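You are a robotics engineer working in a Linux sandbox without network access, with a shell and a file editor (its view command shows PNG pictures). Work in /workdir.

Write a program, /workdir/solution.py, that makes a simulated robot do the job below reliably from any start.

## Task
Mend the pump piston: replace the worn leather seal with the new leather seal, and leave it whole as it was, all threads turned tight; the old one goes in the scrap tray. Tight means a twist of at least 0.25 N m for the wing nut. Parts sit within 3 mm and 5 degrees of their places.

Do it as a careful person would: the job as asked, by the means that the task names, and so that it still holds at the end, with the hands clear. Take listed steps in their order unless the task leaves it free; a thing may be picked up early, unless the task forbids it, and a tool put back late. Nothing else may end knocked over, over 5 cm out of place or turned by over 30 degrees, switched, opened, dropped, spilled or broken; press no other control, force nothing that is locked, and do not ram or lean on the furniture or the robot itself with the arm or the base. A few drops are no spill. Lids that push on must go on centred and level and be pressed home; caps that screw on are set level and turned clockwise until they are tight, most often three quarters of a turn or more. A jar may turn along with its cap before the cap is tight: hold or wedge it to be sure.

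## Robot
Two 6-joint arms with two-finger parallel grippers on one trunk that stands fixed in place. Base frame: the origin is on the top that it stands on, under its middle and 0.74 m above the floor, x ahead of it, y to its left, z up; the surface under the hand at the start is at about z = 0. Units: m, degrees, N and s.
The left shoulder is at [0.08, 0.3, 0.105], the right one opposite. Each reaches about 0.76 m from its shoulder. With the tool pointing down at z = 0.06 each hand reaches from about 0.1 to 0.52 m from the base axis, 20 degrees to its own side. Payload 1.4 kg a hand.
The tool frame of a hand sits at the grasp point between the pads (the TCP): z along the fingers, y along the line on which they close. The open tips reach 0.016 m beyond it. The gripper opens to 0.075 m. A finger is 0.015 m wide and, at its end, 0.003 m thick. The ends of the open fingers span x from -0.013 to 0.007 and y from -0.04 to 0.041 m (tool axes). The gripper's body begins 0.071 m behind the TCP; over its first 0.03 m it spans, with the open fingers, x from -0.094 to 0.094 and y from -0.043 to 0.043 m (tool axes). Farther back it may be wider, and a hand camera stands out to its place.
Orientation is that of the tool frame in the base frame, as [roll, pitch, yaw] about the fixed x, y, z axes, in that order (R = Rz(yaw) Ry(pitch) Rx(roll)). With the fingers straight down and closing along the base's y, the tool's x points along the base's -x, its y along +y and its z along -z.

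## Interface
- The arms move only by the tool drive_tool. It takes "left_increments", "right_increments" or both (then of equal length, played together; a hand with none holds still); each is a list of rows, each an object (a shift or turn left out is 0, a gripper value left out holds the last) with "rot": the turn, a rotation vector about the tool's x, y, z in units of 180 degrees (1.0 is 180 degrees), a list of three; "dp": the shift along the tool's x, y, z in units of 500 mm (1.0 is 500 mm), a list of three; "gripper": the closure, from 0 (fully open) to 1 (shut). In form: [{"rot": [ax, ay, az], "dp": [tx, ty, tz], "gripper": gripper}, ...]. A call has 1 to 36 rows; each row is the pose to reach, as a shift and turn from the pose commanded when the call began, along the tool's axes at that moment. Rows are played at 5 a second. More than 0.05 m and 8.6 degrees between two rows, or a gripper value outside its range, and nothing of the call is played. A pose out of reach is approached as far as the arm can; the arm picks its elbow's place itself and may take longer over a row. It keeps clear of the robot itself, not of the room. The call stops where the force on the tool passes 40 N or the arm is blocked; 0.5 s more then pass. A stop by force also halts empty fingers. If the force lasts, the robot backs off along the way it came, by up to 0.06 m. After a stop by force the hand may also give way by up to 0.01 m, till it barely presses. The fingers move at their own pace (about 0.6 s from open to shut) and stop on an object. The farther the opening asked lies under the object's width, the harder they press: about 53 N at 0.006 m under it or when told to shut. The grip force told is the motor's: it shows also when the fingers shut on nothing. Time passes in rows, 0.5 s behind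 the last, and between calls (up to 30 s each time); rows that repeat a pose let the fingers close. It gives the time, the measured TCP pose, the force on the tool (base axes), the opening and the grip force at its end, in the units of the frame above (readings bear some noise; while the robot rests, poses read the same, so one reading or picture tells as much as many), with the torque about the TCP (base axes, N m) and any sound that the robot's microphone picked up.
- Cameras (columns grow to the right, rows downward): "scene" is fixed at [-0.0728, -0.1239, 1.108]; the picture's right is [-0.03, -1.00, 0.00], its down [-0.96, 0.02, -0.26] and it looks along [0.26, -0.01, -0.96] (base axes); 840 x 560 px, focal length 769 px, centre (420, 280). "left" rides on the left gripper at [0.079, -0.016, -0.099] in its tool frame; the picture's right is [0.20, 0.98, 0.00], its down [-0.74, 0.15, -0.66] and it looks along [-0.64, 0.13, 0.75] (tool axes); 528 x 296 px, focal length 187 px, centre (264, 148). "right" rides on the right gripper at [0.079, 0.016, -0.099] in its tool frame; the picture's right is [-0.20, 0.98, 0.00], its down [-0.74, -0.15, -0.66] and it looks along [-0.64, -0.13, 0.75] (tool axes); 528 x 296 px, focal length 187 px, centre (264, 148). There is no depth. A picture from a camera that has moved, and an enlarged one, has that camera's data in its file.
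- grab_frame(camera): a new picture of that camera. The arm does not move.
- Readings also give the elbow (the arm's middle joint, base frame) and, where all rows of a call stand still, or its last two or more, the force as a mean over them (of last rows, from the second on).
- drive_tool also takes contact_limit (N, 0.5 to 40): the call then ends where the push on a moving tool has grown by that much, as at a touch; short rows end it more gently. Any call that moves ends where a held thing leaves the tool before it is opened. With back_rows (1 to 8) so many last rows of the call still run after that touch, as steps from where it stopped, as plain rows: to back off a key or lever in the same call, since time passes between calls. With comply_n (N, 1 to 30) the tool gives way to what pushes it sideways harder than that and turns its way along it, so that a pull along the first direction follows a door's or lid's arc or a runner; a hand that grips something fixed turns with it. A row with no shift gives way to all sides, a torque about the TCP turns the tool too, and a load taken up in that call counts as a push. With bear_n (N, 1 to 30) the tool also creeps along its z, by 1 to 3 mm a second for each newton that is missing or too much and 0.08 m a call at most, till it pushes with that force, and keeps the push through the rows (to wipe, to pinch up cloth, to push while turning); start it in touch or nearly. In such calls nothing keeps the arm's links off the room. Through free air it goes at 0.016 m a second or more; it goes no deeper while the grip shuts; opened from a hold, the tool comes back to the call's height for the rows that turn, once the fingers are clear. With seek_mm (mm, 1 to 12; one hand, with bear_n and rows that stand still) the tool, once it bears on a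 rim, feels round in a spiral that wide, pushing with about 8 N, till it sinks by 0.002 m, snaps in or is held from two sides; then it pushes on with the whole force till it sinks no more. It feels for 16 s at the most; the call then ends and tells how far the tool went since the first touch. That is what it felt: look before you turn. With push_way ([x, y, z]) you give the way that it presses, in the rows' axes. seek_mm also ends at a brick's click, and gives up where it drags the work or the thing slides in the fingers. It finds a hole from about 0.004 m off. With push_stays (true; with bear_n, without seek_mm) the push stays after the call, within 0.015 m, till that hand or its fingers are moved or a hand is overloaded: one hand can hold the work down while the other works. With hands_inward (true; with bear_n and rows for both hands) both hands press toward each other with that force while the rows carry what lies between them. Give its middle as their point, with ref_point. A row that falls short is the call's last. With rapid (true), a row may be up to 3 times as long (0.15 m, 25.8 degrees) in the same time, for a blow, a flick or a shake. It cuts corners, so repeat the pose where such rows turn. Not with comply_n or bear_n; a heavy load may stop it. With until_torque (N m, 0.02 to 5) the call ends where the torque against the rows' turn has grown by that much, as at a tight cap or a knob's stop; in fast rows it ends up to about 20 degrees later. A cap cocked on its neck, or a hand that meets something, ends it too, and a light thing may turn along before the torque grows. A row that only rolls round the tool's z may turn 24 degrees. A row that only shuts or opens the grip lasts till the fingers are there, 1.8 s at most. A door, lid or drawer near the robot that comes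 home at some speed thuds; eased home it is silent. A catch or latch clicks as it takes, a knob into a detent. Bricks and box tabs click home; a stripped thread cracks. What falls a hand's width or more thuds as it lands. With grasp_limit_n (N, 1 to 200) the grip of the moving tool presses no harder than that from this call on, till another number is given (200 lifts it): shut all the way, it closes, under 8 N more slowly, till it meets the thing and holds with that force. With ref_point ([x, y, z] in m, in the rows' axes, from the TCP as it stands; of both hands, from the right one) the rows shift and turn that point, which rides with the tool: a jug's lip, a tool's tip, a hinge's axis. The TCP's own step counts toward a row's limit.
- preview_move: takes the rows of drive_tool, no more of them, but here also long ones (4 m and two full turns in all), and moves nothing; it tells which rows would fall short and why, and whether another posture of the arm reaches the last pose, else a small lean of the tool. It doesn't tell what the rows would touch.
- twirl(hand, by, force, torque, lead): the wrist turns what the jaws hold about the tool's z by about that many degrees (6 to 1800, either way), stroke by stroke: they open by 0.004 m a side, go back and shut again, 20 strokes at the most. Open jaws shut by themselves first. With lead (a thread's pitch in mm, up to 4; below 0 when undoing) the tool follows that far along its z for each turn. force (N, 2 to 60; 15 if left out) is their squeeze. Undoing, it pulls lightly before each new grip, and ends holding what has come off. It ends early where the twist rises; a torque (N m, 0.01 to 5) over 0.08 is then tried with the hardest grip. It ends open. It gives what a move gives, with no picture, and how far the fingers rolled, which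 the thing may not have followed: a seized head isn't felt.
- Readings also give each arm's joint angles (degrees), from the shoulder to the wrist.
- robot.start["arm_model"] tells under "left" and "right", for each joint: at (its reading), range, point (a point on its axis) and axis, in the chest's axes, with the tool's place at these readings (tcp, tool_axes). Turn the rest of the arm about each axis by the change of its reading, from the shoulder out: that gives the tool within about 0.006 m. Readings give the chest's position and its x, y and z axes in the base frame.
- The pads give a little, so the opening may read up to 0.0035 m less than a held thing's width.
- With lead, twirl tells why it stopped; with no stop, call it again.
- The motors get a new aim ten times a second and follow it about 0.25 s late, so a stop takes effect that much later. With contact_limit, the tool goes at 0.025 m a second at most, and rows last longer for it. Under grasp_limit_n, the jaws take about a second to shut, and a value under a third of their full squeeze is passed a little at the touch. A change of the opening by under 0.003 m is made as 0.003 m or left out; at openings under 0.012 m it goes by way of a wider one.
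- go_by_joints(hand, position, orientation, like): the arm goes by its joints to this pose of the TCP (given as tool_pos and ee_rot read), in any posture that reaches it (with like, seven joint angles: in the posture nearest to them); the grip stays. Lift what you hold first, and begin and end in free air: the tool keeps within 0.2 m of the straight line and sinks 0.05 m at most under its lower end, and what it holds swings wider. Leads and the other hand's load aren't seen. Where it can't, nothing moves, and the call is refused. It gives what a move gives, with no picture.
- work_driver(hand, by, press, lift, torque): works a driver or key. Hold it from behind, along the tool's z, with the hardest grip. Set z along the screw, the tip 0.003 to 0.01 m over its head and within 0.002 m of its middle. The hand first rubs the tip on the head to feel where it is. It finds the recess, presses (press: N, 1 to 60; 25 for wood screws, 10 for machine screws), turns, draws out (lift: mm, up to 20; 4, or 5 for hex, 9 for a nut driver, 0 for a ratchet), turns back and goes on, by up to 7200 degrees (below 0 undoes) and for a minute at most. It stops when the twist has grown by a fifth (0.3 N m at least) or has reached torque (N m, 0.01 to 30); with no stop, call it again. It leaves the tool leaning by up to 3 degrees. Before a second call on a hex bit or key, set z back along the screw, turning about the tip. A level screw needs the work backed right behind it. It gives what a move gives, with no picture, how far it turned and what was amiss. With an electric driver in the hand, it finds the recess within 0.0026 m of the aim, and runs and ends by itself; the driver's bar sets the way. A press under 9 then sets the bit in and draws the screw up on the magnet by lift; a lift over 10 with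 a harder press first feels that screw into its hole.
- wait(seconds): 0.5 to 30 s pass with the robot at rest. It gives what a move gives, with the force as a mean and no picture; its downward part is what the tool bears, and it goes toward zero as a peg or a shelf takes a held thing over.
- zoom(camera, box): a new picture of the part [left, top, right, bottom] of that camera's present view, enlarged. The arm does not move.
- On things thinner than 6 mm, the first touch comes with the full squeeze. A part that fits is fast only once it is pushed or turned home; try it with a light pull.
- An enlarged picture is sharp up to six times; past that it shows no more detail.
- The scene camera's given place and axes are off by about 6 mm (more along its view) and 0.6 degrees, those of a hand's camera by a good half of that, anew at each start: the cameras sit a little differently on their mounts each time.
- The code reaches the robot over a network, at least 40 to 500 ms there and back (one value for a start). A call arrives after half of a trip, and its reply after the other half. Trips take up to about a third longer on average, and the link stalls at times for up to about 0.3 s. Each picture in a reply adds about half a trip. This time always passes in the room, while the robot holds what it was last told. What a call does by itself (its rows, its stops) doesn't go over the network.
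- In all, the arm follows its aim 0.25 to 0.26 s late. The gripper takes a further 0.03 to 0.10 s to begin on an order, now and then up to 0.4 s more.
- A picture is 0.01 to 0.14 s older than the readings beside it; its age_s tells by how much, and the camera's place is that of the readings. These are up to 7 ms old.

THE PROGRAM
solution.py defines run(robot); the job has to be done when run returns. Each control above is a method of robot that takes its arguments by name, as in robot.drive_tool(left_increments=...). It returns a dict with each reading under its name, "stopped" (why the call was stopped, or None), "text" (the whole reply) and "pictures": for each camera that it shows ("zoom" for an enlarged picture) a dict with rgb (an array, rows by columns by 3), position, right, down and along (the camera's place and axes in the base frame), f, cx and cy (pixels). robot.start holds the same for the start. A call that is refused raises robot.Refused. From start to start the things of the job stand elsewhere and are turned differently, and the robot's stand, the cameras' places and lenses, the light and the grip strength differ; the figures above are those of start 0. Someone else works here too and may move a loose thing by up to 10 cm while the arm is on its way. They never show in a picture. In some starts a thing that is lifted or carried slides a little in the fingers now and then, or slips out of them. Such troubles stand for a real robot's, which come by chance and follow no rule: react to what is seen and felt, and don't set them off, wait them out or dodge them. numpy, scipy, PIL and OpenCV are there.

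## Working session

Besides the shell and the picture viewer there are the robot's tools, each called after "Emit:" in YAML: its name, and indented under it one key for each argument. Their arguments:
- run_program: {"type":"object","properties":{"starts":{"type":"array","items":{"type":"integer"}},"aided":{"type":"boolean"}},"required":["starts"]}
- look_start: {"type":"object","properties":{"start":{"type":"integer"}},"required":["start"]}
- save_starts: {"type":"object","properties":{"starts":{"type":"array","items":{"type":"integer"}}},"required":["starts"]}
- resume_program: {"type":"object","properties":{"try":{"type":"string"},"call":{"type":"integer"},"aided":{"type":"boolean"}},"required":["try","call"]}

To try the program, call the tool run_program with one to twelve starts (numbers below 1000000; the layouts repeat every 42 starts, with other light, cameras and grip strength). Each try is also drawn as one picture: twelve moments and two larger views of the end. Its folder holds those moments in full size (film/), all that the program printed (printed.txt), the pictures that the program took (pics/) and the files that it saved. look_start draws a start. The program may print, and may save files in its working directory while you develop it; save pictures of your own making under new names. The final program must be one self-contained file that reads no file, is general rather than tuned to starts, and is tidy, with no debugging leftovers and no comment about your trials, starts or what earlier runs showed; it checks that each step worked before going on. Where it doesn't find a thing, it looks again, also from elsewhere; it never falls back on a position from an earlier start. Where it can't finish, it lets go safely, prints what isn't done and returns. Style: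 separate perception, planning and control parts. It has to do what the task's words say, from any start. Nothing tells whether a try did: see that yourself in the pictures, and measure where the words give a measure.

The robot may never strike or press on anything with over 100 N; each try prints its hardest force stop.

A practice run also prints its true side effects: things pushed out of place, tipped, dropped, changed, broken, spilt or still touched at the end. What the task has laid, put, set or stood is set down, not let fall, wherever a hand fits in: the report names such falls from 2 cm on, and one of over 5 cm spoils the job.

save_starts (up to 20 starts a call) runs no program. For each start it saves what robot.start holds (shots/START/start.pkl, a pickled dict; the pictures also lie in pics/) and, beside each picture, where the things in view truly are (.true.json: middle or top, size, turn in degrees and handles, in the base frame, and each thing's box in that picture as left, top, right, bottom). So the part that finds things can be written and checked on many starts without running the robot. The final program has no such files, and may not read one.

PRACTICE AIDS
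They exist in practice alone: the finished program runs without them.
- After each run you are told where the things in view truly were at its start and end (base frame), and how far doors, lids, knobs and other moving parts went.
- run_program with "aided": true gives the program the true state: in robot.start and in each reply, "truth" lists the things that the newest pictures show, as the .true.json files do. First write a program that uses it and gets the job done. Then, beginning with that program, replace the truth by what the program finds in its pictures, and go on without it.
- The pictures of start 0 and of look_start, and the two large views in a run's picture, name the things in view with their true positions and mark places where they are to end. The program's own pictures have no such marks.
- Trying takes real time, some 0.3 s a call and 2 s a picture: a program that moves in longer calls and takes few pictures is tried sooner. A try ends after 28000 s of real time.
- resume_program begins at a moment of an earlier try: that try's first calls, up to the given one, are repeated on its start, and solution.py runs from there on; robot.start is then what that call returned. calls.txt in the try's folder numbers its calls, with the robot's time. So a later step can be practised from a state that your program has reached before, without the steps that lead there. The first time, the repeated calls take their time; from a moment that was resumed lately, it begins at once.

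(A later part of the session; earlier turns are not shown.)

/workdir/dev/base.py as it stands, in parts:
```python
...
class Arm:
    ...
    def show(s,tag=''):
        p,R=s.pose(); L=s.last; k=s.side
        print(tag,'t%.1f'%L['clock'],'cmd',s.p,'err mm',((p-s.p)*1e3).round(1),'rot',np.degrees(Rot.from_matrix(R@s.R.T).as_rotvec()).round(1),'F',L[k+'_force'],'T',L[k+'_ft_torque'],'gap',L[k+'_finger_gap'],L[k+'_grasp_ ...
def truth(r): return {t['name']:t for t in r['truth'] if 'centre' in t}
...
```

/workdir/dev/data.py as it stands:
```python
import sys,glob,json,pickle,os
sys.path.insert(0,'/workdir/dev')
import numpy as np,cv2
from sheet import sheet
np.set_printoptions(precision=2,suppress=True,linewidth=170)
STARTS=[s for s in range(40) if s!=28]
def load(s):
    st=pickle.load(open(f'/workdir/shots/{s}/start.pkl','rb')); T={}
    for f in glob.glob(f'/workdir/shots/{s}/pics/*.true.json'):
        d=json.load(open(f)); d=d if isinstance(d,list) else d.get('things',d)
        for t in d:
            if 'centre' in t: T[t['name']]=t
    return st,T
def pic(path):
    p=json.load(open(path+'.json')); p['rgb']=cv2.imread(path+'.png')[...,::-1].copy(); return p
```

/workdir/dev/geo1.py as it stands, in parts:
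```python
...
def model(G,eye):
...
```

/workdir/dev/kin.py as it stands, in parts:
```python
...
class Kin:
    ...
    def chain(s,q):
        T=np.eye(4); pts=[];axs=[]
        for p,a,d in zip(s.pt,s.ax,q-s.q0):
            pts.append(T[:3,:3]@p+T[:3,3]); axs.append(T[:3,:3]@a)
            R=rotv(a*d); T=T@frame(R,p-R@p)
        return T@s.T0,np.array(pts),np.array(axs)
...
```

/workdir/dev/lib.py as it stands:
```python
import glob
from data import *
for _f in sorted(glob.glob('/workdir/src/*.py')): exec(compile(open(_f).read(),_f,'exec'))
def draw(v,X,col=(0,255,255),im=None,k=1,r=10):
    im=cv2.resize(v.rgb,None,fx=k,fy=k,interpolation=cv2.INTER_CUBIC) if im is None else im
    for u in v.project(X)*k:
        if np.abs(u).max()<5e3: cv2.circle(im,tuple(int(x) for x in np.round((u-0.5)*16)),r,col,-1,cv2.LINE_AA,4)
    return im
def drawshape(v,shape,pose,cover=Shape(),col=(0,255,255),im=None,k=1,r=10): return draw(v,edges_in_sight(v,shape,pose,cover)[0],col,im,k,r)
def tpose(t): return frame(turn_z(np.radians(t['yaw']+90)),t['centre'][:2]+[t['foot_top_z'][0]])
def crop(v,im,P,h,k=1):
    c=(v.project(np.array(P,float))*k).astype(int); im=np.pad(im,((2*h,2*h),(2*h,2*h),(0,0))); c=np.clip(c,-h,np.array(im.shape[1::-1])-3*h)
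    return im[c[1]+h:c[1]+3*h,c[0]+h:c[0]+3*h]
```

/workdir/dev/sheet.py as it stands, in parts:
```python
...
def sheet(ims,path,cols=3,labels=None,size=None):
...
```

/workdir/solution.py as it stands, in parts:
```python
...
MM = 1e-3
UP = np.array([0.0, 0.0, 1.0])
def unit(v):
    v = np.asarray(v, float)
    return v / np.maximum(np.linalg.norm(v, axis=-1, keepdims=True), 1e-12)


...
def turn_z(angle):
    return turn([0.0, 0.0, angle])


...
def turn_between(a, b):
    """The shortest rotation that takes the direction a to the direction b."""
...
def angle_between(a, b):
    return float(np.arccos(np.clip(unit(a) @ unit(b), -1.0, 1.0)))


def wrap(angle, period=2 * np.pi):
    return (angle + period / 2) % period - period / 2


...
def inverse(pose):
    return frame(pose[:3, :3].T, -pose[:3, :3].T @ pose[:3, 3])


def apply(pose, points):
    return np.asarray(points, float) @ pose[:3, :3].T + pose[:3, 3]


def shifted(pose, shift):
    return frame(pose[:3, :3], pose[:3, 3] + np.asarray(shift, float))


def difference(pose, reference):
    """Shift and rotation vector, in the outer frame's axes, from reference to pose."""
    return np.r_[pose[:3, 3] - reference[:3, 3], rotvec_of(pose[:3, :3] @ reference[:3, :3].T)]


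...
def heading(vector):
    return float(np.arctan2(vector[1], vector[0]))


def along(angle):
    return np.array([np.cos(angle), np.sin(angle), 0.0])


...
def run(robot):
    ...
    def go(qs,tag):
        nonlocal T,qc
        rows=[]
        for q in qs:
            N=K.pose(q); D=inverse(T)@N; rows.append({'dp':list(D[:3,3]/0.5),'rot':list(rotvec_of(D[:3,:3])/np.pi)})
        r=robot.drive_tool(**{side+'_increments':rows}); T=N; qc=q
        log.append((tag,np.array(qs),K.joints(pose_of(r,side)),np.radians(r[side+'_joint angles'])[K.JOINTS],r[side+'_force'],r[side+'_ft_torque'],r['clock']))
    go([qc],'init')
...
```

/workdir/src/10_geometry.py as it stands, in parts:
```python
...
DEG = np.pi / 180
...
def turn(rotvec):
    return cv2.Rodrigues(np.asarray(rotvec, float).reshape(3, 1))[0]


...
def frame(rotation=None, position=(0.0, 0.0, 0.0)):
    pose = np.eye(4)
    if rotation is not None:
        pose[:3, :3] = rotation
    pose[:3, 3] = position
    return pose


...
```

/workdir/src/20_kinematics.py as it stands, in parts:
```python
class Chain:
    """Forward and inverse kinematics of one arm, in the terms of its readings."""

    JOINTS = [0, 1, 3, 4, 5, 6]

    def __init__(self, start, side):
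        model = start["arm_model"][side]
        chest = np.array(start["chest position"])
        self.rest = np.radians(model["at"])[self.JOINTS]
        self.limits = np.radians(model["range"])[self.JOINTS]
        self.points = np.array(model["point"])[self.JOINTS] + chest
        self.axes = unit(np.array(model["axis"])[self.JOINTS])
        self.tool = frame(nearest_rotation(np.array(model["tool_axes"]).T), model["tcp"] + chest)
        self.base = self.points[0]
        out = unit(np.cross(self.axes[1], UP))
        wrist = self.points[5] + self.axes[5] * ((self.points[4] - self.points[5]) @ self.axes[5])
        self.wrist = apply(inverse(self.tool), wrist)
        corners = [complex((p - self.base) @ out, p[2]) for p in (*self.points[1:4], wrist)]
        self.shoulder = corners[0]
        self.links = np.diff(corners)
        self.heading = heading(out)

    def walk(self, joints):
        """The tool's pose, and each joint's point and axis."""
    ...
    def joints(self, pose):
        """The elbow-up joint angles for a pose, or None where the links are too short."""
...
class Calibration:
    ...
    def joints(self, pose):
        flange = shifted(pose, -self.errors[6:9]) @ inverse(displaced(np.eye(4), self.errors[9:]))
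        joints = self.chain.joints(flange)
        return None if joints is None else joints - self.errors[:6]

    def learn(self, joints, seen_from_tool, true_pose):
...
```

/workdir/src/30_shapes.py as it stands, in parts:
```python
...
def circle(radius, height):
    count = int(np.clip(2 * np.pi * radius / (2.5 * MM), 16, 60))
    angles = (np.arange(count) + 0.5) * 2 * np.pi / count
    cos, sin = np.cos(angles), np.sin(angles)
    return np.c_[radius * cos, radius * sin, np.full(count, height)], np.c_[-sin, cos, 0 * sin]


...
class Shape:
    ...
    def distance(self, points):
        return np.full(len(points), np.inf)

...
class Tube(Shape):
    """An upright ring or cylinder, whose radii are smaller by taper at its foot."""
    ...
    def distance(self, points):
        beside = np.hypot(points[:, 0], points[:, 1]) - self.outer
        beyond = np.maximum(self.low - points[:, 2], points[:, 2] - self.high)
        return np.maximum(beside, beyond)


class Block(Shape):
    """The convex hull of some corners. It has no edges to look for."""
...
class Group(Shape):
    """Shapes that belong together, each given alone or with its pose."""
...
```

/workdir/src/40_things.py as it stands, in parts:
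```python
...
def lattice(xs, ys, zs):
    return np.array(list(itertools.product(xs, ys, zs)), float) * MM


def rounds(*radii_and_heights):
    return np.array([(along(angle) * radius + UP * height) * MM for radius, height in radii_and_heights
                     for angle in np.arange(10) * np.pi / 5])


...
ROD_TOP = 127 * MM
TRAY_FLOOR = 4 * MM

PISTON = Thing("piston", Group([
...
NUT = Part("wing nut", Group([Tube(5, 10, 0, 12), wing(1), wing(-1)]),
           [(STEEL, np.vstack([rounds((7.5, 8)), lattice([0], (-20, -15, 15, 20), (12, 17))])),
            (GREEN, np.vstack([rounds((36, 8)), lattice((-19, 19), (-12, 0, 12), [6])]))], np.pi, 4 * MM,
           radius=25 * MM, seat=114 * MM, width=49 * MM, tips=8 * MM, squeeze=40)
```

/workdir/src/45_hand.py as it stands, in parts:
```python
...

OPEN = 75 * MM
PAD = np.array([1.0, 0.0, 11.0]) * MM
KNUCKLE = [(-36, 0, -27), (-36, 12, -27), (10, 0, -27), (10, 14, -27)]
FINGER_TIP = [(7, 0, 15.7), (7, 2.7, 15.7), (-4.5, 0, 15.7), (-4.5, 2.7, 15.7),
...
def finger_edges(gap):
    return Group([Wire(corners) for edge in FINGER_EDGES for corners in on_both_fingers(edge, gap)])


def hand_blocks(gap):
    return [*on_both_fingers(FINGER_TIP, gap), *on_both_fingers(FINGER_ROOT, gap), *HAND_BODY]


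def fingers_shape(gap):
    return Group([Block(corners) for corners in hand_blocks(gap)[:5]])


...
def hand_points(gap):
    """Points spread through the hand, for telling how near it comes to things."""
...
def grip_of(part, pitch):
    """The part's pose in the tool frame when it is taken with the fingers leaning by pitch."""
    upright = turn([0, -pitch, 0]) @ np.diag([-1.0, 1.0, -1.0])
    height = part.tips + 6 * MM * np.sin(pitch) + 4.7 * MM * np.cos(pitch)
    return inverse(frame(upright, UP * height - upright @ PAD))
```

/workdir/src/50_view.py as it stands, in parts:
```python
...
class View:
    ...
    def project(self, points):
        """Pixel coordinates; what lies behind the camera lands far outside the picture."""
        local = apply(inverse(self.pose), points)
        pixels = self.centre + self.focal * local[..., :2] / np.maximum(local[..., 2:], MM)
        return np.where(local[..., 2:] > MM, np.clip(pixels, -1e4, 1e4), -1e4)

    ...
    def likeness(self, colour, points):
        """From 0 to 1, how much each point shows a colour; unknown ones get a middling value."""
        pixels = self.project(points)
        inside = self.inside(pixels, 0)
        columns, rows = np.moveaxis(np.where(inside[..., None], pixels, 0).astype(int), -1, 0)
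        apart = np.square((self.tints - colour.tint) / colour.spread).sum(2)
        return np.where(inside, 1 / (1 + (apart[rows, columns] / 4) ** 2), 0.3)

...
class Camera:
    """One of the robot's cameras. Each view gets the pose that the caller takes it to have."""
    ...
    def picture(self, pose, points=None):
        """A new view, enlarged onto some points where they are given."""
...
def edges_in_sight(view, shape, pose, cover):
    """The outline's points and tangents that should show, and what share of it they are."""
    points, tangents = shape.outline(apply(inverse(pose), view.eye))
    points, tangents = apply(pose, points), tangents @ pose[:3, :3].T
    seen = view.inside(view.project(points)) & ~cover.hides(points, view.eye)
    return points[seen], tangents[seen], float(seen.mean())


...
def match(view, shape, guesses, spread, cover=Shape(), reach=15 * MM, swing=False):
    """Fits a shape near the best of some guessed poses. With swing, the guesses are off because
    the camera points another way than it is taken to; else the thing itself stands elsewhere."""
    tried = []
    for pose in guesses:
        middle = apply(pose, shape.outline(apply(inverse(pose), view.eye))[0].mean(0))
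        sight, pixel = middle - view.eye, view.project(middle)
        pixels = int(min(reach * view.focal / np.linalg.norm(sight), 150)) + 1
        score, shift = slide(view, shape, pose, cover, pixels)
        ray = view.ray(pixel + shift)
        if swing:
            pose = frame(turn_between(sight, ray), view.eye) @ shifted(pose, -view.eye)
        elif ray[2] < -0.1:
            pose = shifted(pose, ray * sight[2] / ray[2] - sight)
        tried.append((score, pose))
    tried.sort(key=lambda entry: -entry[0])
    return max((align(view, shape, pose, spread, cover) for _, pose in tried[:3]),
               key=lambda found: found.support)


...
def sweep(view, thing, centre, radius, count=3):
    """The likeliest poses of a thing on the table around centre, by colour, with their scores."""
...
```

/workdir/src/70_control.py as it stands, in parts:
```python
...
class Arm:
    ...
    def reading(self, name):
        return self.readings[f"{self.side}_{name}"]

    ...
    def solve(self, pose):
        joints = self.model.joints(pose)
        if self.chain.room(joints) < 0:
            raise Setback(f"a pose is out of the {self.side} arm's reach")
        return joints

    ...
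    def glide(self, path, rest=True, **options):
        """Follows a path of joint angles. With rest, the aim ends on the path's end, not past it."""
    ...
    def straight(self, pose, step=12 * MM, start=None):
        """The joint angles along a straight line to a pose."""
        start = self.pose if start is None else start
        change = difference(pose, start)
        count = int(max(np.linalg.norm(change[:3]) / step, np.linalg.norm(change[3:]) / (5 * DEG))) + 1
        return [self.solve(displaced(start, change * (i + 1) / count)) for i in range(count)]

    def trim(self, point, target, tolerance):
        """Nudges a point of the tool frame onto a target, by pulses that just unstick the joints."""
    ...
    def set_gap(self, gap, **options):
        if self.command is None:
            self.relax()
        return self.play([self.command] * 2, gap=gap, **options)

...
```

```bash
cd /workdir; sed -i 's/elif ray\[2\] < -0.1:/elif abs(ray[2]) > 0.1:/' src/50_view.py
cat > dev/t.py <<'E'
import sys; sys.path.insert(0,'dev')
from lib import *
st,T=load(10); K=Chain(st,'left'); print(np.abs(K.links),K.shoulder,K.base)
for r in np.arange(0.1,0.7,0.04):
    row=[]
    for z,p in((0.015,0),(0.015,16),(0.015,32),(0.15,0),(0.15,16),(0.15,32),(0.22,30)):
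        q=K.joints(frame(turn([0,-p*DEG,0])@np.diag([-1.,1,-1]),K.base*[1,1,0]+[r,0,z])); row.append('      -      ' if q is None else '%4d %4d %3d'%tuple(q[1:4]/DEG))
    print('%.2f'%r,' | '.join(row))
E
python dev/t.py
```

```text
[0.26 0.25 0.07] (0.02000099957097268+0.105j) [0.06 0.3  0.06]
0.10  -25  149  55 |  -47  157  54 |  -74  162  59 |  -27  119  88 |  -42  124  81 |  -58  130  76 |  -46  109  87
0.14  -14  142  51 |  -33  152  45 |  -57  162  43 |  -18  114  84 |  -33  121  76 |  -49  129  67 |  -40  109  80
0.18   -4  135  49 |  -21  147  38 |  -41  159  30 |  -10  108  82 |  -24  117  71 |  -40  127  60 |  -32  107  75
0.22    4  126  49 |  -11  140  35 |  -27  154  21 |   -1  100  81 |  -16  112  68 |  -31  124  54 |  -24  103  71
0.26   12  116  50 |   -2  132  34 |  -16  147  16 |    7   91  81 |   -7  105  66 |  -22  119  50 |  -16   99  67
0.30   20  106  53 |    6  123  34 |   -6  139  14 |   16   80  83 |    1   97  65 |  -13  113  47 |   -8   92  65
0.34   28   94  57 |   14  113  36 |    2  131  14 |   26   66  87 |    9   87  66 |   -4  106  46 |    0   85  65
0.38   37   80  62 |   22  102  39 |   10  121  15 |   38   47  94 |   19   75  69 |    3   97  46 |    8   75  65
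0.42   47   63  69 |   30   90  43 |   18  111  17 |       -       |   29   60  73 |   12   87  47 |   18   63  68
0.46   62   35  82 |   39   75  48 |   26  100  21 |       -       |   44   36  83 |   22   75  50 |   30   44  74
0.50       -       |   50   56  57 |   34   87  25 |       -       |       -       |   32   59  55 |       -      
0.54       -       |       -       |   44   71  32 |       -       |       -       |   48   33  66 |       -      
0.58       -       |       -       |   55   50  41 |       -       |       -       |       -       |       -      
0.62       -       |       -       |       -       |       -       |       -       |       -       |       -      
0.66       -       |       -       |       -       |       -       |       -       |       -       |       -      
```

```bash
cd /workdir; python - <<'E'
s=open('src/20_kinematics.py').read()
s=s.replace('''        self.points = np.array(model["point"])''','''        self.limits[2, 0] = self.LEAST_ELBOW_BEND
        self.points = np.array(model["point"])''').replace('''    JOINTS = [0, 1, 3, 4, 5, 6]
''','''    JOINTS = [0, 1, 3, 4, 5, 6]
    LEAST_ELBOW_BEND = 20 * DEG
''')
open('src/20_kinematics.py','w').write(s)
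E
cat > src/60_planning.py <<'E'

# ======================================================================== planning

JOINT_MARGIN = 2.5 * DEG
LINK_RADIUS = 40 * MM
LIFT_OFF = 8 * MM
HOVER = 55 * MM
PITCHES = np.array([0, 8, 15, 22, 29, 35]) * DEG


class Bench:
    """What is known to stand where."""

    def __init__(self):
        self.poses = {}
        self.views = []

    def rod(self, height=0.0):
        return self.poses[PISTON][:3, 3] + UP * height

    def stack(self):
        """The parts that are on the rod."""
        return [thing for thing, pose in self.poses.items() if isinstance(thing, Part)
                and np.linalg.norm((pose[:3, 3] - self.rod())[:2]) < 10 * MM]

    def piston_shape(self, without=()):
        """The piston with the parts that are on it, in its own frame."""
        origin = inverse(self.poses[PISTON])
        return Group([PISTON.shape, *((part.shape, origin @ self.poses[part])
                                      for part in self.stack() if part not in without)])

    def shape(self, without=()):
        return Group([(thing.shape, pose) for thing, pose in self.poses.items() if thing not in without])

    def is_bare(self, spot, radius):
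        """Whether some view has shown nothing but table around a spot."""
        points = spot + rounds((0, 0), (radius / MM / 2, 0), (radius / MM, 0))
        return any(np.percentile(view.likeness(GREEN, points), 5) > 0.35 for view in self.views)


def arm_shape(arm):
    """An arm as it stands now."""
    _, points, _ = arm.chain.walk(arm.joints)
    links = [(Tube(0, 50, -40, np.linalg.norm(end - start) / MM + 40),
              frame(turn_between(UP, end - start), start)) for start, end in zip(points[1:3], points[2:4])]
    return Group([*links, *((Block(corners), arm.pose) for corners in hand_blocks(OPEN))])


def fixtures(arms):
    """The camera's post and the arms' feet."""
    return Group([Tube(0, 60, 0, 400),
                  *((Tube(0, 60, 0, 150), frame(None, arm.chain.base * [1, 1, 0])) for arm in arms)])


def clearance(arm, path, obstacles, gap, load=None):
    """For each set of joint angles, how far the arm and its load stay from the obstacles."""
    points = hand_points(round(gap, 2))
    points = points if load is None else np.vstack([points, load])
    shares = np.linspace(0, 1, 6)[:, None]
    hands, links = [], []
    for joints in path:
        pivots = arm.chain.walk(joints + arm.model.errors[:6])[1]
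        hands.append(apply(arm.model.pose(joints), points))
        links.append(np.vstack([pivots[2] + (pivots[1] - pivots[2]) * shares / 2,
                                pivots[2] + (pivots[3] - pivots[2]) * shares]))
    near_hand = obstacles.distance(np.vstack(hands)).reshape(len(path), -1).min(1)
    near_links = obstacles.distance(np.vstack(links)).reshape(len(path), -1).min(1)
    return np.minimum(near_hand, near_links - LINK_RADIUS)


def ease(arm, poses, obstacles, gap, margin=4 * MM):
    """How easily the tool takes all of some poses: 1 at best, below 0 where it cannot."""
    path = [arm.model.joints(pose) for pose in poses]
    room = min(map(arm.chain.room, path)) - JOINT_MARGIN
    if room < 0:
        return -1.0
    spare = clearance(arm, path, obstacles, gap).min() - margin
    return min(room / (8 * DEG), spare / (20 * MM), 1.0)


def bearing(arm, position):
    return heading(position - arm.chain.base)


def tool_at(position, yaw, grip):
    return frame(turn_z(yaw), position) @ inverse(grip)


@dataclass
class Station:
    """A place where a part is taken or left, with the way straight up from it that has to be free.
    yaws are the only headings allowed, if the part is not round."""

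    position: np.ndarray
    rise: float
    obstacles: Shape
    yaws: list = None


def best_yaw(arm, part, grip, station):
    """The easiest heading of the hand at a station, as (merit, yaw)."""
    ahead = bearing(arm, station.position)
    options = []
    for yaw in station.yaws or ahead + np.arange(-90, 91, 15) * DEG:
        poses = [tool_at(station.position + UP * height, yaw, grip) for height in (0, station.rise)]
        merit = ease(arm, poses, station.obstacles, min(part.width + 20 * MM, OPEN))
        options.append((merit * (1 - 0.2 * abs(wrap(yaw - ahead))) if merit > 0 else merit, yaw))
    return max(options)


def plan_carry(arm, part, source, goal, pitches=PITCHES):
    """The fingers' lean that serves best at both ends of a carry, as (merit, pitch)."""
    options = [(-1.0, 0.0)]
    for pitch in pitches:
        merit = min(best_yaw(arm, part, grip_of(part, pitch), station)[0] for station in (source, goal))
        options.append((merit * (1 - 1.2 * pitch), pitch))
    return max(options)


def plan_strokes(arm, rod, obstacles):
    """The lean and the middle heading with which the hand can turn the nut by half turns."""
    options = []
    for pitch, aside in itertools.product(np.arange(0, 25, 4) * DEG, np.array([0, -12, 12]) * DEG):
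        middle = bearing(arm, rod) + aside
        poses = [tool_at(rod + UP * height, middle + swing, grip_of(NUT, pitch))
                 for swing in np.linspace(-95, 95, 7) * DEG for height in (NUT.seat, ROD_TOP + LIFT_OFF)]
        options.append((ease(arm, poses, obstacles, OPEN) * (1 - pitch - abs(aside) / 2), pitch, middle))
    return max(options)


def viewpoint(arm, target, yaw, pitch, distance):
    """A tool pose from which the hand's camera sees a target clear of the fingers."""
    rotation = turn_z(yaw) @ grip_of(SPACER, pitch)[:3, :3].T
    sight = unit([-0.38, -arm.mount[1, 3] / distance, 1.0]) * distance
    return frame(rotation, target - rotation @ (arm.mount[:3, 3] + sight))


def viewpoints(arm, target, obstacles, distance, asides=(0, 30, -30, 60, -60, 90, -90)):
    """For each heading aside of the arm's own, the steepest safe pose to look at a target from."""
    for aside in asides:
        for pitch in np.arange(0, 56, 8) * DEG:
            pose = viewpoint(arm, target, bearing(arm, target) + aside * DEG, pitch, distance)
            if pose[2, 3] > 50 * MM and ease(arm, [pose], obstacles, OPEN, margin=30 * MM) > 0:
                yield pose
                break


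def plan_transit(arm, goal, obstacles, gap, load=None):
    """A path of joint angles to the goal's, raised at the shoulder no more than it takes."""
    start = arm.joints
    obstacles = Group([obstacles, box((-2000, 2000), (-2000, 2000), (-500, 0))])
    ends = clearance(arm, [start, goal], obstacles, gap, load)
    wanted = 25 * MM if len(arm.model.sightings) < 3 else 14 * MM
    lifts = sorted(itertools.product((0, 5, 10, 17, 26, 38), repeat=2), key=sum)
    best = (-np.inf, None)
    for first, last in lifts:
        corners = [start, start - np.eye(6)[1] * first * DEG, goal - np.eye(6)[1] * last * DEG, goal]
        path = [row for a, b in zip(corners, corners[1:]) if (a != b).any()
                for row in np.linspace(a, b, int(np.abs((b - a) * [1.5, 1.5, 1.2, 1, 1, 1]).max() / (6 * DEG)) + 2)[1:]]
        path = path or [goal]
        tips = np.array([arm.model.pose(joints)[:3, 3] for joints in [start, *path]])
        allowed = [end - 2 * MM + 0.15 * np.linalg.norm(tips[1:] - tip, axis=1)
                   for end, tip in zip(ends, tips[[0, -1]])]
        spare = (clearance(arm, path, obstacles, gap, load) - np.minimum(np.minimum(*allowed), wanted)).min()
        if spare >= 0:
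            return path
        best = max(best, (spare, path), key=lambda option: option[0])
    return best[1] if best[0] > -wanted / 2 else None


def parking_spots(bench, arm, part):
    """Bare places near the rod where a part can wait, the handiest first."""
    steps = np.arange(-0.26, 0.261, 0.02)
    spots = np.array(list(itertools.product(steps, steps, [0.0]))) + bench.rod() * [1, 1, 0]
    spots = spots[bench.shape(without=[part]).distance(spots + UP * 8 * MM) > part.radius + 40 * MM]
    out = np.linalg.norm((spots - arm.chain.base)[:, :2], axis=1)
    cost = np.linalg.norm(spots - bench.rod(), axis=1) + 1.5 * np.maximum(np.abs(out - 0.31) - 0.05, 0)
    return (spot for spot in spots[np.argsort(cost)] if bench.is_bare(spot, part.radius + 20 * MM))

E
cat > dev/x1.py <<'E'

# ---- experiment
import pickle
np.set_printoptions(precision=2,suppress=True,linewidth=170)
def drawshape(v,shape,pose,cover=Shape(),name='o'):
    im=cv2.resize(v.rgb,None,fx=2,fy=2)[...,::-1].copy()
    for u in v.project(edges_in_sight(v,shape,pose,cover)[0])*2: cv2.circle(im,tuple(int(x) for x in np.round((u-0.5)*16)),14,(255,255,0),-1,cv2.LINE_AA,4)
    cv2.imwrite(name+'.png',im)
def run(robot):
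    arms=[Arm(robot,s) for s in('left','right')]; bench=Bench(); scene=Camera(robot,'scene'); v=scene.whole; bench.views.append(v)
    for th in(PISTON,NEW_SEAL,TRAY,LEAFLET): bench.poses[th]=sweep(v,th,np.array([0.3,0,0]),0.65)[0][1]
    def restack():
        for p in(WORN_SEAL,FOLLOWER,SPACER,NUT): bench.poses[p]=shifted(bench.poses[PISTON],UP*p.seat)
    restack()
    z=scene.picture(v.pose,apply(bench.poses[PISTON],lattice((-70,70),(-90,90),(0,140))))
    m=match(z,bench.piston_shape(),[bench.poses[PISTON]@frame(turn_z(a*DEG)) for a in range(-20,21,5)],np.r_[.02,.02,1e-4,1e-4,1e-4,.2],reach=0.03)
    print('scene',m.pose[:3,3],m.support); bench.poses[PISTON]=m.pose; restack()
    opts=[(plan_strokes(a,bench.rod(),Group([bench.shape(without=[PISTON,*bench.stack()]),fixtures(arms)])),a) for a in arms]
    print([o[0] for o in opts]); (mer,pitch,middle),arm=max(opts,key=lambda o:o[0][0]); other=arms[1-arms.index(arm)]
    def obst(without=()): return Group([bench.shape(without),fixtures(arms),arm_shape(other)])
    def travel(pose,gap=OPEN,load=None,without=()):
        path=plan_transit(arm,arm.solve(pose),obst(without),gap,load); r=arm.glide(path,gap=None if load is not None else gap)
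        print('travel',len(path),r,(difference(arm.pose,pose)*([1e3]*3+[57]*3)))
    n=[0]
    def look(first=False,learn=True,without=()):
        P=bench.poses[PISTON]; sh=bench.piston_shape(without)
        w=arm.picture(None if first else apply(P,lattice((-55,55),(-75,75),(0,140))))
        cover=Group([(fingers_shape(arm.gap),arm.pose)]); n[0]+=1
        if not arm.model.sightings:
            sight=unit(arm.pose[:3,3]-w.eye); f=match(w,finger_edges(arm.gap),[shifted(arm.pose,sight*d*MM) for d in range(-12,13,4)],np.r_[[.005]*3,[1e-4]*3],reach=0.012)
            print('fingers',f.support,arm.mount[:3,3]*1e3); arm.mount=inverse(f.pose)@w.pose; print(arm.mount[:3,3]*1e3); w.pose=arm.pose@arm.mount
        k=len(arm.model.sightings); sight=unit(bench.rod(0.05)-w.eye)
        G=[shifted(P,sight*d*MM)@frame(turn_z(a*DEG)) for d in((-20,0,20) if k<3 else (0,)) for a in((-8,-4,0,4,8) if k<3 else (0,))]
        m=match(w,sh,G,np.r_[[.02]*3,[.08]*3],cover,reach=0.05 if k<3 else 0.012,swing=True); drawshape(w,sh,m.pose,cover,'look%d'%n[0])
        top=frame(None,UP*ROD_TOP); seen=inverse(arm.pose)@m.pose@top
        d=difference(m.pose@top,P@top)*([1e3]*3+[57]*3)
        if learn: arm.model.learn(arm.joints,seen,P@top)
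        print('look',round(m.support,2),round(m.seen,2),d,'after',difference(arm.pose@seen,P@top)*([1e3]*3+[57]*3))
        return arm.pose@seen
    for i,(aside,dist) in enumerate(((0,.27),(40,.25),(80,.22),(-80,.25),(-40,.21),(0,.21))):
        for pose in viewpoints(arm,bench.rod(0.06),obst(),dist,(aside,)):
            travel(pose); look(i==0)
    print(arm.model.errors/arm.model.SPREAD)
    grip=grip_of(NUT,pitch); yaw=middle+wrap(heading(bench.poses[NUT][:3,0])-middle,np.pi); z0=NUT.seat
    travel(tool_at(bench.rod(z0+0.02),yaw,grip)); look()
    T=tool_at(bench.rod(z0),yaw,grip); arm.glide(arm.straight(T)); print(arm.trim(grip[:3,3],bench.rod(z0),0.0006),difference(arm.pose,T)*([1e3]*3+[57]*3))
    def state(tag):
        N=arm.pose@grip; print(tag,'t%.0f'%arm.readings['clock'],'nut',(N[:3,3]-bench.rod())*1e3,'yaw %.1f'%(wrap(heading(N[:3,0])-middle)/DEG),'gap',arm.gap,arm.reading('grasp_force'),'F',arm.reading('force'),'Tz',arm.reading('ft_torque')[2],arm.readings['stopped'] or '',' '.join(l for l in arm.readings['text'].split('\n') if 'sound' in l or 'heard' in l))
    for k in range(14):
        arm.set_gap(0,grasp_limit_n=40); state('grip')
        if k%3==0: arm.picture(bench.rod(0.11)+lattice((-40,40),(-40,40),(-30,30)))
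        ys=np.linspace(yaw,middle+np.pi/2,int(abs(middle+np.pi/2-yaw)/(7*DEG))+2)[1:]
        arm.glide([arm.solve(tool_at(bench.rod(z0),y,grip)) for y in ys]); state('turned'); yaw=ys[-1]
        za=(arm.pose@grip)[2,3]
        arm.glide([arm.solve(tool_at(bench.rod(z0+h),yaw,grip)) for h in(0.004,0.008)]); state('pull'); zb=(arm.pose@grip)[2,3]
        if zb-za>0.005: print('free'); break
        z0=za
        arm.glide([arm.solve(tool_at(bench.rod(z0),yaw,grip))]); arm.set_gap(OPEN)
        ys=np.linspace(yaw,yaw-np.pi,24)[1:]; arm.glide([arm.solve(tool_at(bench.rod(z0),y,grip)) for y in ys]); yaw=ys[-1]; state('back')
    arm.picture(bench.rod(0.11)+lattice((-40,40),(-40,40),(-30,30)))
E
cat src/*.py dev/x1.py > solution.py; python -c "import solution"
```

```text
(no output)
```

Emit:
run_program:
  starts: [10]

```text
start 10: the program crashed; ended at 31 s after 17 calls; force stops 0; side effects: pp nut is still touched; picture: runs/011_start10/film.png
truly, at the start (base frame, m): piston body middle [0.31, 0.07, 0.059], turned -90.0 degrees; new leather seal middle [0.335, 0.187, 0.009], turned 5.0 degrees; follower middle [0.31, 0.07, 0.089], turned -90.0 degrees; spacer middle [0.31, 0.07, 0.108], turned -90.0 degrees; wing nut middle [0.31, 0.07, 0.126], turned -90.0 degrees; worn leather seal middle [0.31, 0.07, 0.081], turned -90.0 degrees; scrap tray top [0.34, -0.2, 0.004], turned -90.0 degrees; scrap tray middle [0.34, -0.2, 0.015], turned -90.0 degrees; pump barrel middle [0.64, -0.43, 0.108], turned -90.0 degrees; leaflet middle [0.591, 0.039, 0.133], turned -109.0 degrees; tallow tin middle [0.68, 0.49, 0.023], turned -80.0 degrees; bench oiler middle [0.67, 0.61, 0.086], turned -60.0 degrees
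truly, at the end (base frame, m): piston body middle [0.31, 0.07, 0.059], turned -90.0 degrees; new leather seal middle [0.335, 0.187, 0.009], turned 5.0 degrees; follower middle [0.31, 0.07, 0.089], turned -90.0 degrees; spacer middle [0.31, 0.07, 0.108], turned -90.0 degrees; wing nut middle [0.31, 0.07, 0.126], turned -90.0 degrees; worn leather seal middle [0.31, 0.07, 0.08], turned -90.0 degrees; scrap tray top [0.34, -0.2, 0.004], turned -90.0 degrees; scrap tray middle [0.34, -0.2, 0.015], turned -90.0 degrees; pump barrel middle [0.64, -0.43, 0.108], turned -90.0 degrees; leaflet middle [0.591, 0.039, 0.133], turned -109.0 degrees
scene [ 0.31  0.08 -0.  ] 0.6337900976319207
[(np.float64(-0.4764012244017011), np.float64(0.4188790204786391), np.float64(-0.5175398668398314)), (np.float64(-0.4764012244017011), np.float64(0.4188790204786391), np.float64(1.1894157685437503))]
travel 11 None [ 0.79 -0.26 -0.03 -0.05  0.08 -0.27]
fingers 0.9837670684601124 [ 79.35 -15.82 -99.45]
[ 76.41 -14.69 -96.37]
look 0.7 0.99 [-1.76 -1.19 -2.01 -0.04  1.63  0.99] after [ 0.01 -0.01  0.03  0.    0.03  0.01]
travel 8 None [-0.42  0.65 -1.89  0.05  0.17 -0.62]
look 0.8 1.0 [-0.07 -0.43  1.11 -0.15  0.11 -0.09] after [-0.04 -0.05  0.42 -0.05  0.05 -0.05]
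travel 17 None [-2.7   1.15 -1.94  0.63  0.93  0.33]
look 0.78 0.93 [-0.65 -2.21 -1.34 -0.08 -0.3   0.16] after [-0.12 -0.13 -0.26 -0.04 -0.03  0.07]
travel 9 None [-1.89  1.42 -0.1   0.32  0.36 -0.66]
look 0.76 0.96 [ 0.89 -1.    2.92 -0.22  0.06  0.51] after [ 0.4  -0.32  0.66 -0.12  0.04  0.39]
[ 0.27  0.28 -0.1  -0.61  0.4  -0.4  -0.29  0.43 -0.07 -0.18  0.01 -0.75 -0.08 -0.56  0.08]
travel 10 None [ 0.12 -0.09  0.49 -0.24 -0.16 -0.08]
look 0.8 0.87 [-0.58  0.43 -0.3   0.08  0.16 -0.06] after [-0.3   0.16 -0.17  0.04  0.11 -0.05]
True [-0.18 -0.09 -0.91 -0.1   0.09  0.01]
grip t31 nut [ -0.32  -0.03 113.09] yaw 28.8 gap 0.0484 37.5 F [1.3, -1.6, 1.1] Tz 0.04  
Traceback (most recent call last):
  File "solution.py", line 1101, in run
    arm.glide([arm.solve(tool_at(bench.rod(z0),y,grip)) for y in ys]); state('turned'); yaw=ys[-1]
               ~~~~~~~~~^^^^^^^^^^^^^^^^^^^^^^^^^^^^^^^
  File "solution.py", line 957, in solve
    raise Setback(f"a pose is out of the {self.side} arm's reach")
<run_path>.Setback: a pose is out of the left arm's reach
```

```bash
cd /workdir; python - <<'E'
s=open('src/60_planning.py').read()
a=s.index('def plan_strokes'); b=s.index('def plan_transit')
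s=s[:a]+'''def leaned(arm, pose, pivot, angle):
    """A pose tipped about a pivot, so that the fingers point farther out from the arm's base."""
    rotation = turn(np.cross(along(bearing(arm, pivot)), UP) * angle)
    return frame(rotation, pivot) @ shifted(pose, -pivot)


def turning_pose(arm, position, yaw, grip):
    """The tool's pose on the nut, leaning out just as far as the wrist's range demands."""
    upright = pose = tool_at(position, yaw, grip)
    lean = 0.0
    for _ in range(4):
        joints = arm.model.joints(pose)
        excess = 5 * DEG if joints is None else joints[3] - arm.chain.limits[3, 1] + JOINT_MARGIN
        lean = np.clip(lean + excess / 1.1, 0, 14 * DEG)
        pose = leaned(arm, upright, position + UP * WING_TIPS, lean)
    return pose


def strain_at_nut(arm, rod):
    """How far the hand has to lean for half turns of the nut; infinite where it cannot make them."""
    grip = grip_of(NUT, NUT_PITCH)
    poses = [turning_pose(arm, rod + UP * ROD_TOP, bearing(arm, rod) + swing, grip)
             for swing in np.linspace(-90, 90, 7) * DEG]
    if min(arm.chain.room(arm.model.joints(pose)) for pose in poses) < JOINT_MARGIN / 2:
        return np.inf
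    return max(angle_between((pose @ grip)[:3, 2], UP) for pose in poses)


def viewpoint(arm, target, aside, distance, obstacles):
    """The steepest safe pose from which the hand's camera sees a target clear of the fingers."""
    rotation = turn_z(bearing(arm, target) + aside) @ DOWNWARD
    sight = unit([-0.38, -arm.mount[1, 3] / distance, 1.0]) * distance
    upright = frame(rotation, target - rotation @ (arm.mount[:3, 3] + sight))
    for lean in np.arange(0, 50, 5) * DEG:
        pose = leaned(arm, upright, target, lean)
        if pose[2, 3] > 50 * MM and ease(arm, [pose], obstacles, OPEN, margin=25 * MM) > 0:
            return pose
    return None


'''+s[b:]
s=s.replace("HOVER = 55 * MM\n","HOVER = 55 * MM\nNUT_PITCH = 10 * DEG\n")
open('src/60_planning.py','w').write(s)
s=open('src/45_hand.py').read()
s=s.replace("np.diag([-1.0, 1.0, -1.0])","DOWNWARD").replace("OPEN = 75 * MM\n","OPEN = 75 * MM\nDOWNWARD = np.diag([-1.0, 1.0, -1.0])\n")
open('src/45_hand.py','w').write(s)
s=open('src/40_things.py').read()
s=s.replace("TRAY_FLOOR = 4 * MM\n","WING_TIPS = 16 * MM\nTRAY_FLOOR = 4 * MM\n").replace("width=49 * MM, tips=8 * MM","width=49 * MM, tips=6 * MM")
open('src/40_things.py','w').write(s)
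s=open('dev/x1.py').read()
a=s.index("    opts=["); b=s.index("    def obst")
s=s[:a]+'''    opts=[(strain_at_nut(a,bench.rod()),a) for a in arms]
    print([o[0]/DEG for o in opts]); _,arm=min(opts,key=lambda o:o[0]); other=arms[1-arms.index(arm)]; pitch=NUT_PITCH; middle=bearing(arm,bench.rod())
'''+s[b:]
s=s.replace('''        for pose in viewpoints(arm,bench.rod(0.06),obst(),dist,(aside,)):
            travel(pose); look(i==0)''','''        pose=viewpoint(arm,bench.rod(0.06),aside*DEG,dist,obst())
        if pose is not None: travel(pose); look(i==0)''')
s=s.replace("tool_at(bench.rod(","turning_pose(arm,bench.rod(").replace("range(14)","range(24)").replace("k%3==0","k%4==0")
s=s.replace("'F',arm.reading('force'),","'F',arm.reading('force')[2],")
open('dev/x1.py','w').write(s)
E
cat src/*.py dev/x1.py > solution.py; python -c "import solution"
```

```text
(no output)
```

Emit:
run_program:
  starts: [10]

```text
start 10: the program ran to its end; ended at 270 s after 119 calls; force stops 0; side effects: pp nut is still touched; picture: runs/012_start10/film.png
truly, at the start (base frame, m): piston body middle [0.31, 0.07, 0.059], turned -90.0 degrees; new leather seal middle [0.335, 0.187, 0.009], turned 5.0 degrees; follower middle [0.31, 0.07, 0.089], turned -90.0 degrees; spacer middle [0.31, 0.07, 0.108], turned -90.0 degrees; wing nut middle [0.31, 0.07, 0.126], turned -90.0 degrees; worn leather seal middle [0.31, 0.07, 0.081], turned -90.0 degrees; scrap tray top [0.34, -0.2, 0.004], turned -90.0 degrees; scrap tray middle [0.34, -0.2, 0.015], turned -90.0 degrees; pump barrel middle [0.64, -0.43, 0.108], turned -90.0 degrees; leaflet middle [0.591, 0.039, 0.133], turned -109.0 degrees; tallow tin middle [0.68, 0.49, 0.023], turned -80.0 degrees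; bench oiler middle [0.67, 0.61, 0.086], turned -60.0 degrees
truly, at the end (base frame, m): piston body middle [0.31, 0.07, 0.059], turned -90.0 degrees; new leather seal middle [0.335, 0.187, 0.009], turned 5.0 degrees; follower middle [0.31, 0.07, 0.089], turned -90.0 degrees; spacer middle [0.31, 0.07, 0.108], turned -90.0 degrees; wing nut middle [0.312, 0.07, 0.144], turned -53.0 degrees; worn leather seal middle [0.31, 0.07, 0.081], turned -90.0 degrees; scrap tray top [0.34, -0.2, 0.004], turned -90.0 degrees; scrap tray middle [0.34, -0.2, 0.015], turned -90.0 degrees; leaflet middle [0.591, 0.039, 0.133], turned -109.0 degrees; pump barrel middle [0.64, -0.43, 0.108], turned -90.0 degrees
100.72] yaw 90.0 gap 0.0474 36.6 F -8.7 Tz 0.02  
back t123 nut [-0.06  1.15 96.92] yaw -89.2 gap 0.075 0.0 F -1.6 Tz 0.07  
grip t125 nut [-0.16  1.26 97.02] yaw -89.3 gap 0.047 37.3 F 0.9 Tz 0.11  
turned t132 nut [-2.35 -1.17 97.13] yaw 89.0 gap 0.0469 37.0 F 0.9 Tz -0.08  
pull t133 nut [-3.44  0.12 97.41] yaw 90.1 gap 0.0469 37.4 F -10.8 Tz 0.0  
back t142 nut [-0.4   0.95 94.11] yaw -89.3 gap 0.0749 0.1 F -1.8 Tz 0.1  
grip t144 nut [-0.5   0.85 94.11] yaw -89.4 gap 0.0466 36.7 F 0.4 Tz 0.11  
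turned t151 nut [-3.31 -1.68 94.12] yaw 89.1 gap 0.0466 36.4 F -0.6 Tz -0.06  
pull t153 nut [-3.46 -0.72 94.61] yaw 90.1 gap 0.0466 36.1 F -8.3 Tz -0.02  
back t161 nut [ 0.48  0.61 91.94] yaw -89.3 gap 0.075 0.0 F 0.3 Tz 0.08  
grip t164 nut [-0.39  0.84 91.92] yaw -89.5 gap 0.0462 34.9 F 0.4 Tz 0.08  
turned t171 nut [-2.97 -1.82 92.23] yaw 89.0 gap 0.0462 34.6 F 0.2 Tz -0.13  
pull t172 nut [-3.68 -0.6  92.41] yaw 90.1 gap 0.0462 35.0 F -7.7 Tz 0.04  
back t181 nut [ 1.18  1.09 90.24] yaw -89.4 gap 0.075 0.0 F -2.5 Tz 0.08  
grip t184 nut [ 0.11  1.56 90.32] yaw -89.4 gap 0.0458 35.0 F -0.2 Tz 0.08  
turned t190 nut [-3.   -1.67 90.62] yaw 89.0 gap 0.0458 35.2 F 0.5 Tz -0.07  
pull t192 nut [-4.06 -0.92 90.88] yaw 89.8 gap 0.0458 34.5 F -7.1 Tz 0.0  
back t201 nut [ 1.29  0.3  89.25] yaw -89.3 gap 0.0749 0.1 F -2.6 Tz 0.1  
grip t203 nut [-0.18  1.18 89.22] yaw -89.4 gap 0.0456 34.4 F 1.1 Tz 0.06  
turned t210 nut [-3.01 -2.17 89.32] yaw 89.0 gap 0.0456 34.7 F -0.3 Tz -0.1  
pull t211 nut [-3.92 -1.16 89.3 ] yaw 89.9 gap 0.0456 34.8 F -8.9 Tz -0.01  
back t220 nut [ 0.99  0.92 87.65] yaw -89.3 gap 0.0746 0.1 F -1.4 Tz 0.06  
grip t223 nut [-0.16  1.27 87.93] yaw -89.4 gap 0.0454 34.7 F -0.2 Tz 0.07  
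turned t230 nut [-3.37 -2.06 87.91] yaw 88.7 gap 0.0454 34.4 F 0.1 Tz -0.12  
pull t231 nut [-4.23 -1.56 88.4 ] yaw 89.7 gap 0.0454 34.6 F -7.5 Tz 0.03  
back t240 nut [ 0.88  0.97 87.04] yaw -89.2 gap 0.075 0.1 F -1.8 Tz 0.09  
grip t242 nut [ 0.14  1.72 87.13] yaw -89.4 gap 0.045 34.7 F 0.4 Tz 0.06  
turned t249 nut [-2.64 -1.33 87.35] yaw 88.9 gap 0.045 35.0 F -0.2 Tz -0.13  
pull t250 nut [-3.58 -0.5  87.31] yaw 90.0 gap 0.0449 34.5 F -5.3 Tz 0.02  
back t259 nut [ 0.13  0.27 86.54] yaw -89.3 gap 0.0749 0.0 F 0.2 Tz 0.08  
grip t262 nut [-0.52  1.07 86.52] yaw -89.4 gap 0.0448 34.9 F -0.1 Tz 0.06  
turned t268 nut [-2.05 -1.45 86.98] yaw 89.2 gap 0.0448 34.8 F -0.7 Tz -0.09  
pull t270 nut [-0.44 -0.33 95.63] yaw 89.8 gap 0.0448 34.0 F -1.2 Tz -0.03  
free
```

```bash
cd /workdir; cat runs/012_start10/printed.txt | head -60
```

```text
scene [ 0.31  0.08 -0.  ] 0.6341057551242575
[0.0, inf]
travel 11 None [ 0.43 -0.6  -0.11  0.08  0.09 -0.35]
fingers 0.9876642926429646 [ 79.35 -15.82 -99.45]
[ 76.4  -14.69 -96.39]
look 0.73 0.99 [-1.86 -0.98 -1.74 -0.15  1.59  0.99] after [ 0.01 -0.01  0.02 -0.    0.02  0.01]
travel 7 None [-0.49  0.9  -1.2   0.05 -0.06 -0.51]
look 0.79 1.0 [-1.42 -0.97  0.28 -0.02  0.11 -0.13] after [-0.15 -0.1   0.03 -0.    0.03 -0.06]
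travel 19 None [-0.16  0.06 -2.63  0.39  0.37  0.57]
look 0.73 1.0 [-0.84  0.38  0.46 -0.34  0.06 -0.27] after [-0.15  0.08  0.45 -0.08  0.01 -0.16]
travel 13 None [-0.88  0.9  -1.07  0.65  0.49 -0.53]
look 0.81 0.96 [ 1.1  -1.7   0.21 -0.03 -0.09  0.42] after [ 0.05 -0.53  0.04 -0.06 -0.04  0.31]
[ 0.24  0.09  0.2  -0.8   0.59 -0.36 -0.31  0.33  0.09 -0.28 -0.14 -0.68  0.51  0.01  0.09]
travel 10 None [-0.54  0.29 -1.48  0.19  0.29 -0.02]
look 0.77 0.96 [-0.39  0.56 -0.37 -0.    0.05 -0.12] after [-0.22  0.26 -0.16  0.01  0.03 -0.09]
True [-0.42 -0.11  0.25  0.   -0.04 -0.02]
grip t33 nut [ -0.61  -0.18 114.25] yaw 40.8 gap 0.0484 37.3 F 3.3 Tz 0.0  
turned t35 nut [ -1.09   0.18 114.15] yaw 89.0 gap 0.0484 38.1 F -3.1 Tz -0.13  
pull t37 nut [ -1.07   1.31 114.3 ] yaw 89.7 gap 0.0484 38.1 F -7.9 Tz -0.11  
back t46 nut [ -0.72   1.38 110.41] yaw -89.3 gap 0.075 0.0 F -2.4 Tz 0.1  
grip t47 nut [ -0.28   0.83 110.73] yaw -89.4 gap 0.0482 37.2 F 0.5 Tz 0.02  
turned t54 nut [ -1.92  -0.28 110.35] yaw 89.2 gap 0.0482 37.9 F -0.4 Tz -0.07  
pull t56 nut [ -2.66   0.18 111.12] yaw 90.2 gap 0.0482 37.2 F -6.0 Tz 0.02  
back t65 nut [ -0.51   0.84 106.72] yaw -89.3 gap 0.075 0.1 F -1.2 Tz 0.1  
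grip t67 nut [ -0.4    1.14 106.72] yaw -89.3 gap 0.0482 37.9 F 0.2 Tz 0.06  
turned t74 nut [ -2.87  -1.24 106.91] yaw 89.1 gap 0.0482 37.9 F -1.8 Tz -0.11  
pull t75 nut [ -3.31  -0.51 107.  ] yaw 90.3 gap 0.0482 38.3 F -8.8 Tz 0.03  
back t85 nut [  0.3    0.19 103.03] yaw -89.3 gap 0.075 0.1 F -1.7 Tz 0.12  
grip t86 nut [ -0.52   0.81 103.32] yaw -89.3 gap 0.0478 36.6 F -0.1 Tz 0.09  
turned t94 nut [ -2.34  -0.81 103.22] yaw 89.2 gap 0.0478 37.5 F -0.6 Tz -0.09  
pull t95 nut [ -3.31  -0.21 103.41] yaw 90.3 gap 0.0478 36.9 F -9.8 Tz -0.02  
back t104 nut [ 0.61  0.69 99.93] yaw -89.3 gap 0.0746 0.1 F -2.3 Tz 0.06  
grip t106 nut [ -0.32   0.96 100.32] yaw -89.6 gap 0.0474 37.2 F -1.0 Tz 0.01  
turned t113 nut [ -2.16  -0.9  100.25] yaw 89.0 gap 0.0474 36.5 F -0.5 Tz -0.13  
pull t114 nut [ -3.1   -0.38 100.72] yaw 90.0 gap 0.0474 36.6 F -8.7 Tz 0.02  
back t123 nut [-0.06  1.15 96.92] yaw -89.2 gap 0.075 0.0 F -1.6 Tz 0.07  
grip t125 nut [-0.16  1.26 97.02] yaw -89.3 gap 0.047 37.3 F 0.9 Tz 0.11  
turned t132 nut [-2.35 -1.17 97.13] yaw 89.0 gap 0.0469 37.0 F 0.9 Tz -0.08  
pull t133 nut [-3.44  0.12 97.41] yaw 90.1 gap 0.0469 37.4 F -10.8 Tz 0.0  
back t142 nut [-0.4   0.95 94.11] yaw -89.3 gap 0.0749 0.1 F -1.8 Tz 0.1  
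grip t144 nut [-0.5   0.85 94.11] yaw -89.4 gap 0.0466 36.7 F 0.4 Tz 0.11  
turned t151 nut [-3.31 -1.68 94.12] yaw 89.1 gap 0.0466 36.4 F -0.6 Tz -0.06  
pull t153 nut [-3.46 -0.72 94.61] yaw 90.1 gap 0.0466 36.1 F -8.3 Tz -0.02  
back t161 nut [ 0.48  0.61 91.94] yaw -89.3 gap 0.075 0.0 F 0.3 Tz 0.08  
grip t164 nut [-0.39  0.84 91.92] yaw -89.5 gap 0.0462 34.9 F 0.4 Tz 0.08  
turned t171 nut [-2.97 -1.82 92.23] yaw 89.0 gap 0.0462 34.6 F 0.2 Tz -0.13  
pull t172 nut [-3.68 -0.6  92.41] yaw 90.1 gap 0.0462 35.0 F -7.7 Tz 0.04  
back t181 nut [ 1.18  1.09 90.24] yaw -89.4 gap 0.075 0.0 F -2.5 Tz 0.08  
grip t184 nut [ 0.11  1.56 90.32] yaw -89.4 gap 0.0458 35.0 F -0.2 Tz 0.08  
turned t190 nut [-3.   -1.67 90.62] yaw 89.0 gap 0.0458 35.2 F 0.5 Tz -0.07  
pull t192 nut [-4.06 -0.92 90.88] yaw 89.8 gap 0.0458 34.5 F -7.1 Tz 0.0  
back t201 nut [ 1.29  0.3  89.25] yaw -89.3 gap 0.0749 0.1 F -2.6 Tz 0.1  
grip t203 nut [-0.18  1.18 89.22] yaw -89.4 gap 0.0456 34.4 F 1.1 Tz 0.06  
turned t210 nut [-3.01 -2.17 89.32] yaw 89.0 gap 0.0456 34.7 F -0.3 Tz -0.1  
pull t211 nut [-3.92 -1.16 89.3 ] yaw 89.9 gap 0.0456 34.8 F -8.9 Tz -0.01  
back t220 nut [ 0.99  0.92 87.65] yaw -89.3 gap 0.0746 0.1 F -1.4 Tz 0.06  
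grip t223 nut [-0.16  1.27 87.93] yaw -89.4 gap 0.0454 34.7 F -0.2 Tz 0.07  
turned t230 nut [-3.37 -2.06 87.91] yaw 88.7 gap 0.0454 34.4 F 0.1 Tz -0.12  
pull t231 nut [-4.23 -1.56 88.4 ] yaw 89.7 gap 0.0454 34.6 F -7.5 Tz 0.03  
back t240 nut [ 0.88  0.97 87.04] yaw -89.2 gap 0.075 0.1 F -1.8 Tz 0.09  
```

```bash
cd /workdir; ls runs/012_start10 runs/012_start10/pics | head -60; cat > dev/t.py <<'E'
import sys; sys.path.insert(0,'dev')
from lib import *
fs=sorted(glob.glob('runs/012_start10/pics/*zoom.png'))[-7:]
ims=[pic(f[:-4])['rgb'] for f in fs]+[cv2.resize(cv2.imread('runs/012_start10/look%d.png'%i)[...,::-1],(528,296)) for i in(3,5)]
sheet(ims,'view/a.png',3)
E
python dev/t.py
```

```text
runs/012_start10:
calls.txt
film
film.png
look1.png
look2.png
look3.png
look4.png
look5.png
pics
printed.txt
solution.py

runs/012_start10/pics:
000_left.json
000_left.png
000_right.json
000_right.png
000_scene.json
000_scene.png
001_zoom.json
001_zoom.png
005_left.json
005_left.png
008_zoom.json
008_zoom.png
011_zoom.json
011_zoom.png
013_zoom.json
013_zoom.png
016_zoom.json
016_zoom.png
022_zoom.json
022_zoom.png
065_zoom.json
065_zoom.png
106_zoom.json
106_zoom.png
145_zoom.json
145_zoom.png
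150_zoom.json
150_zoom.png
```

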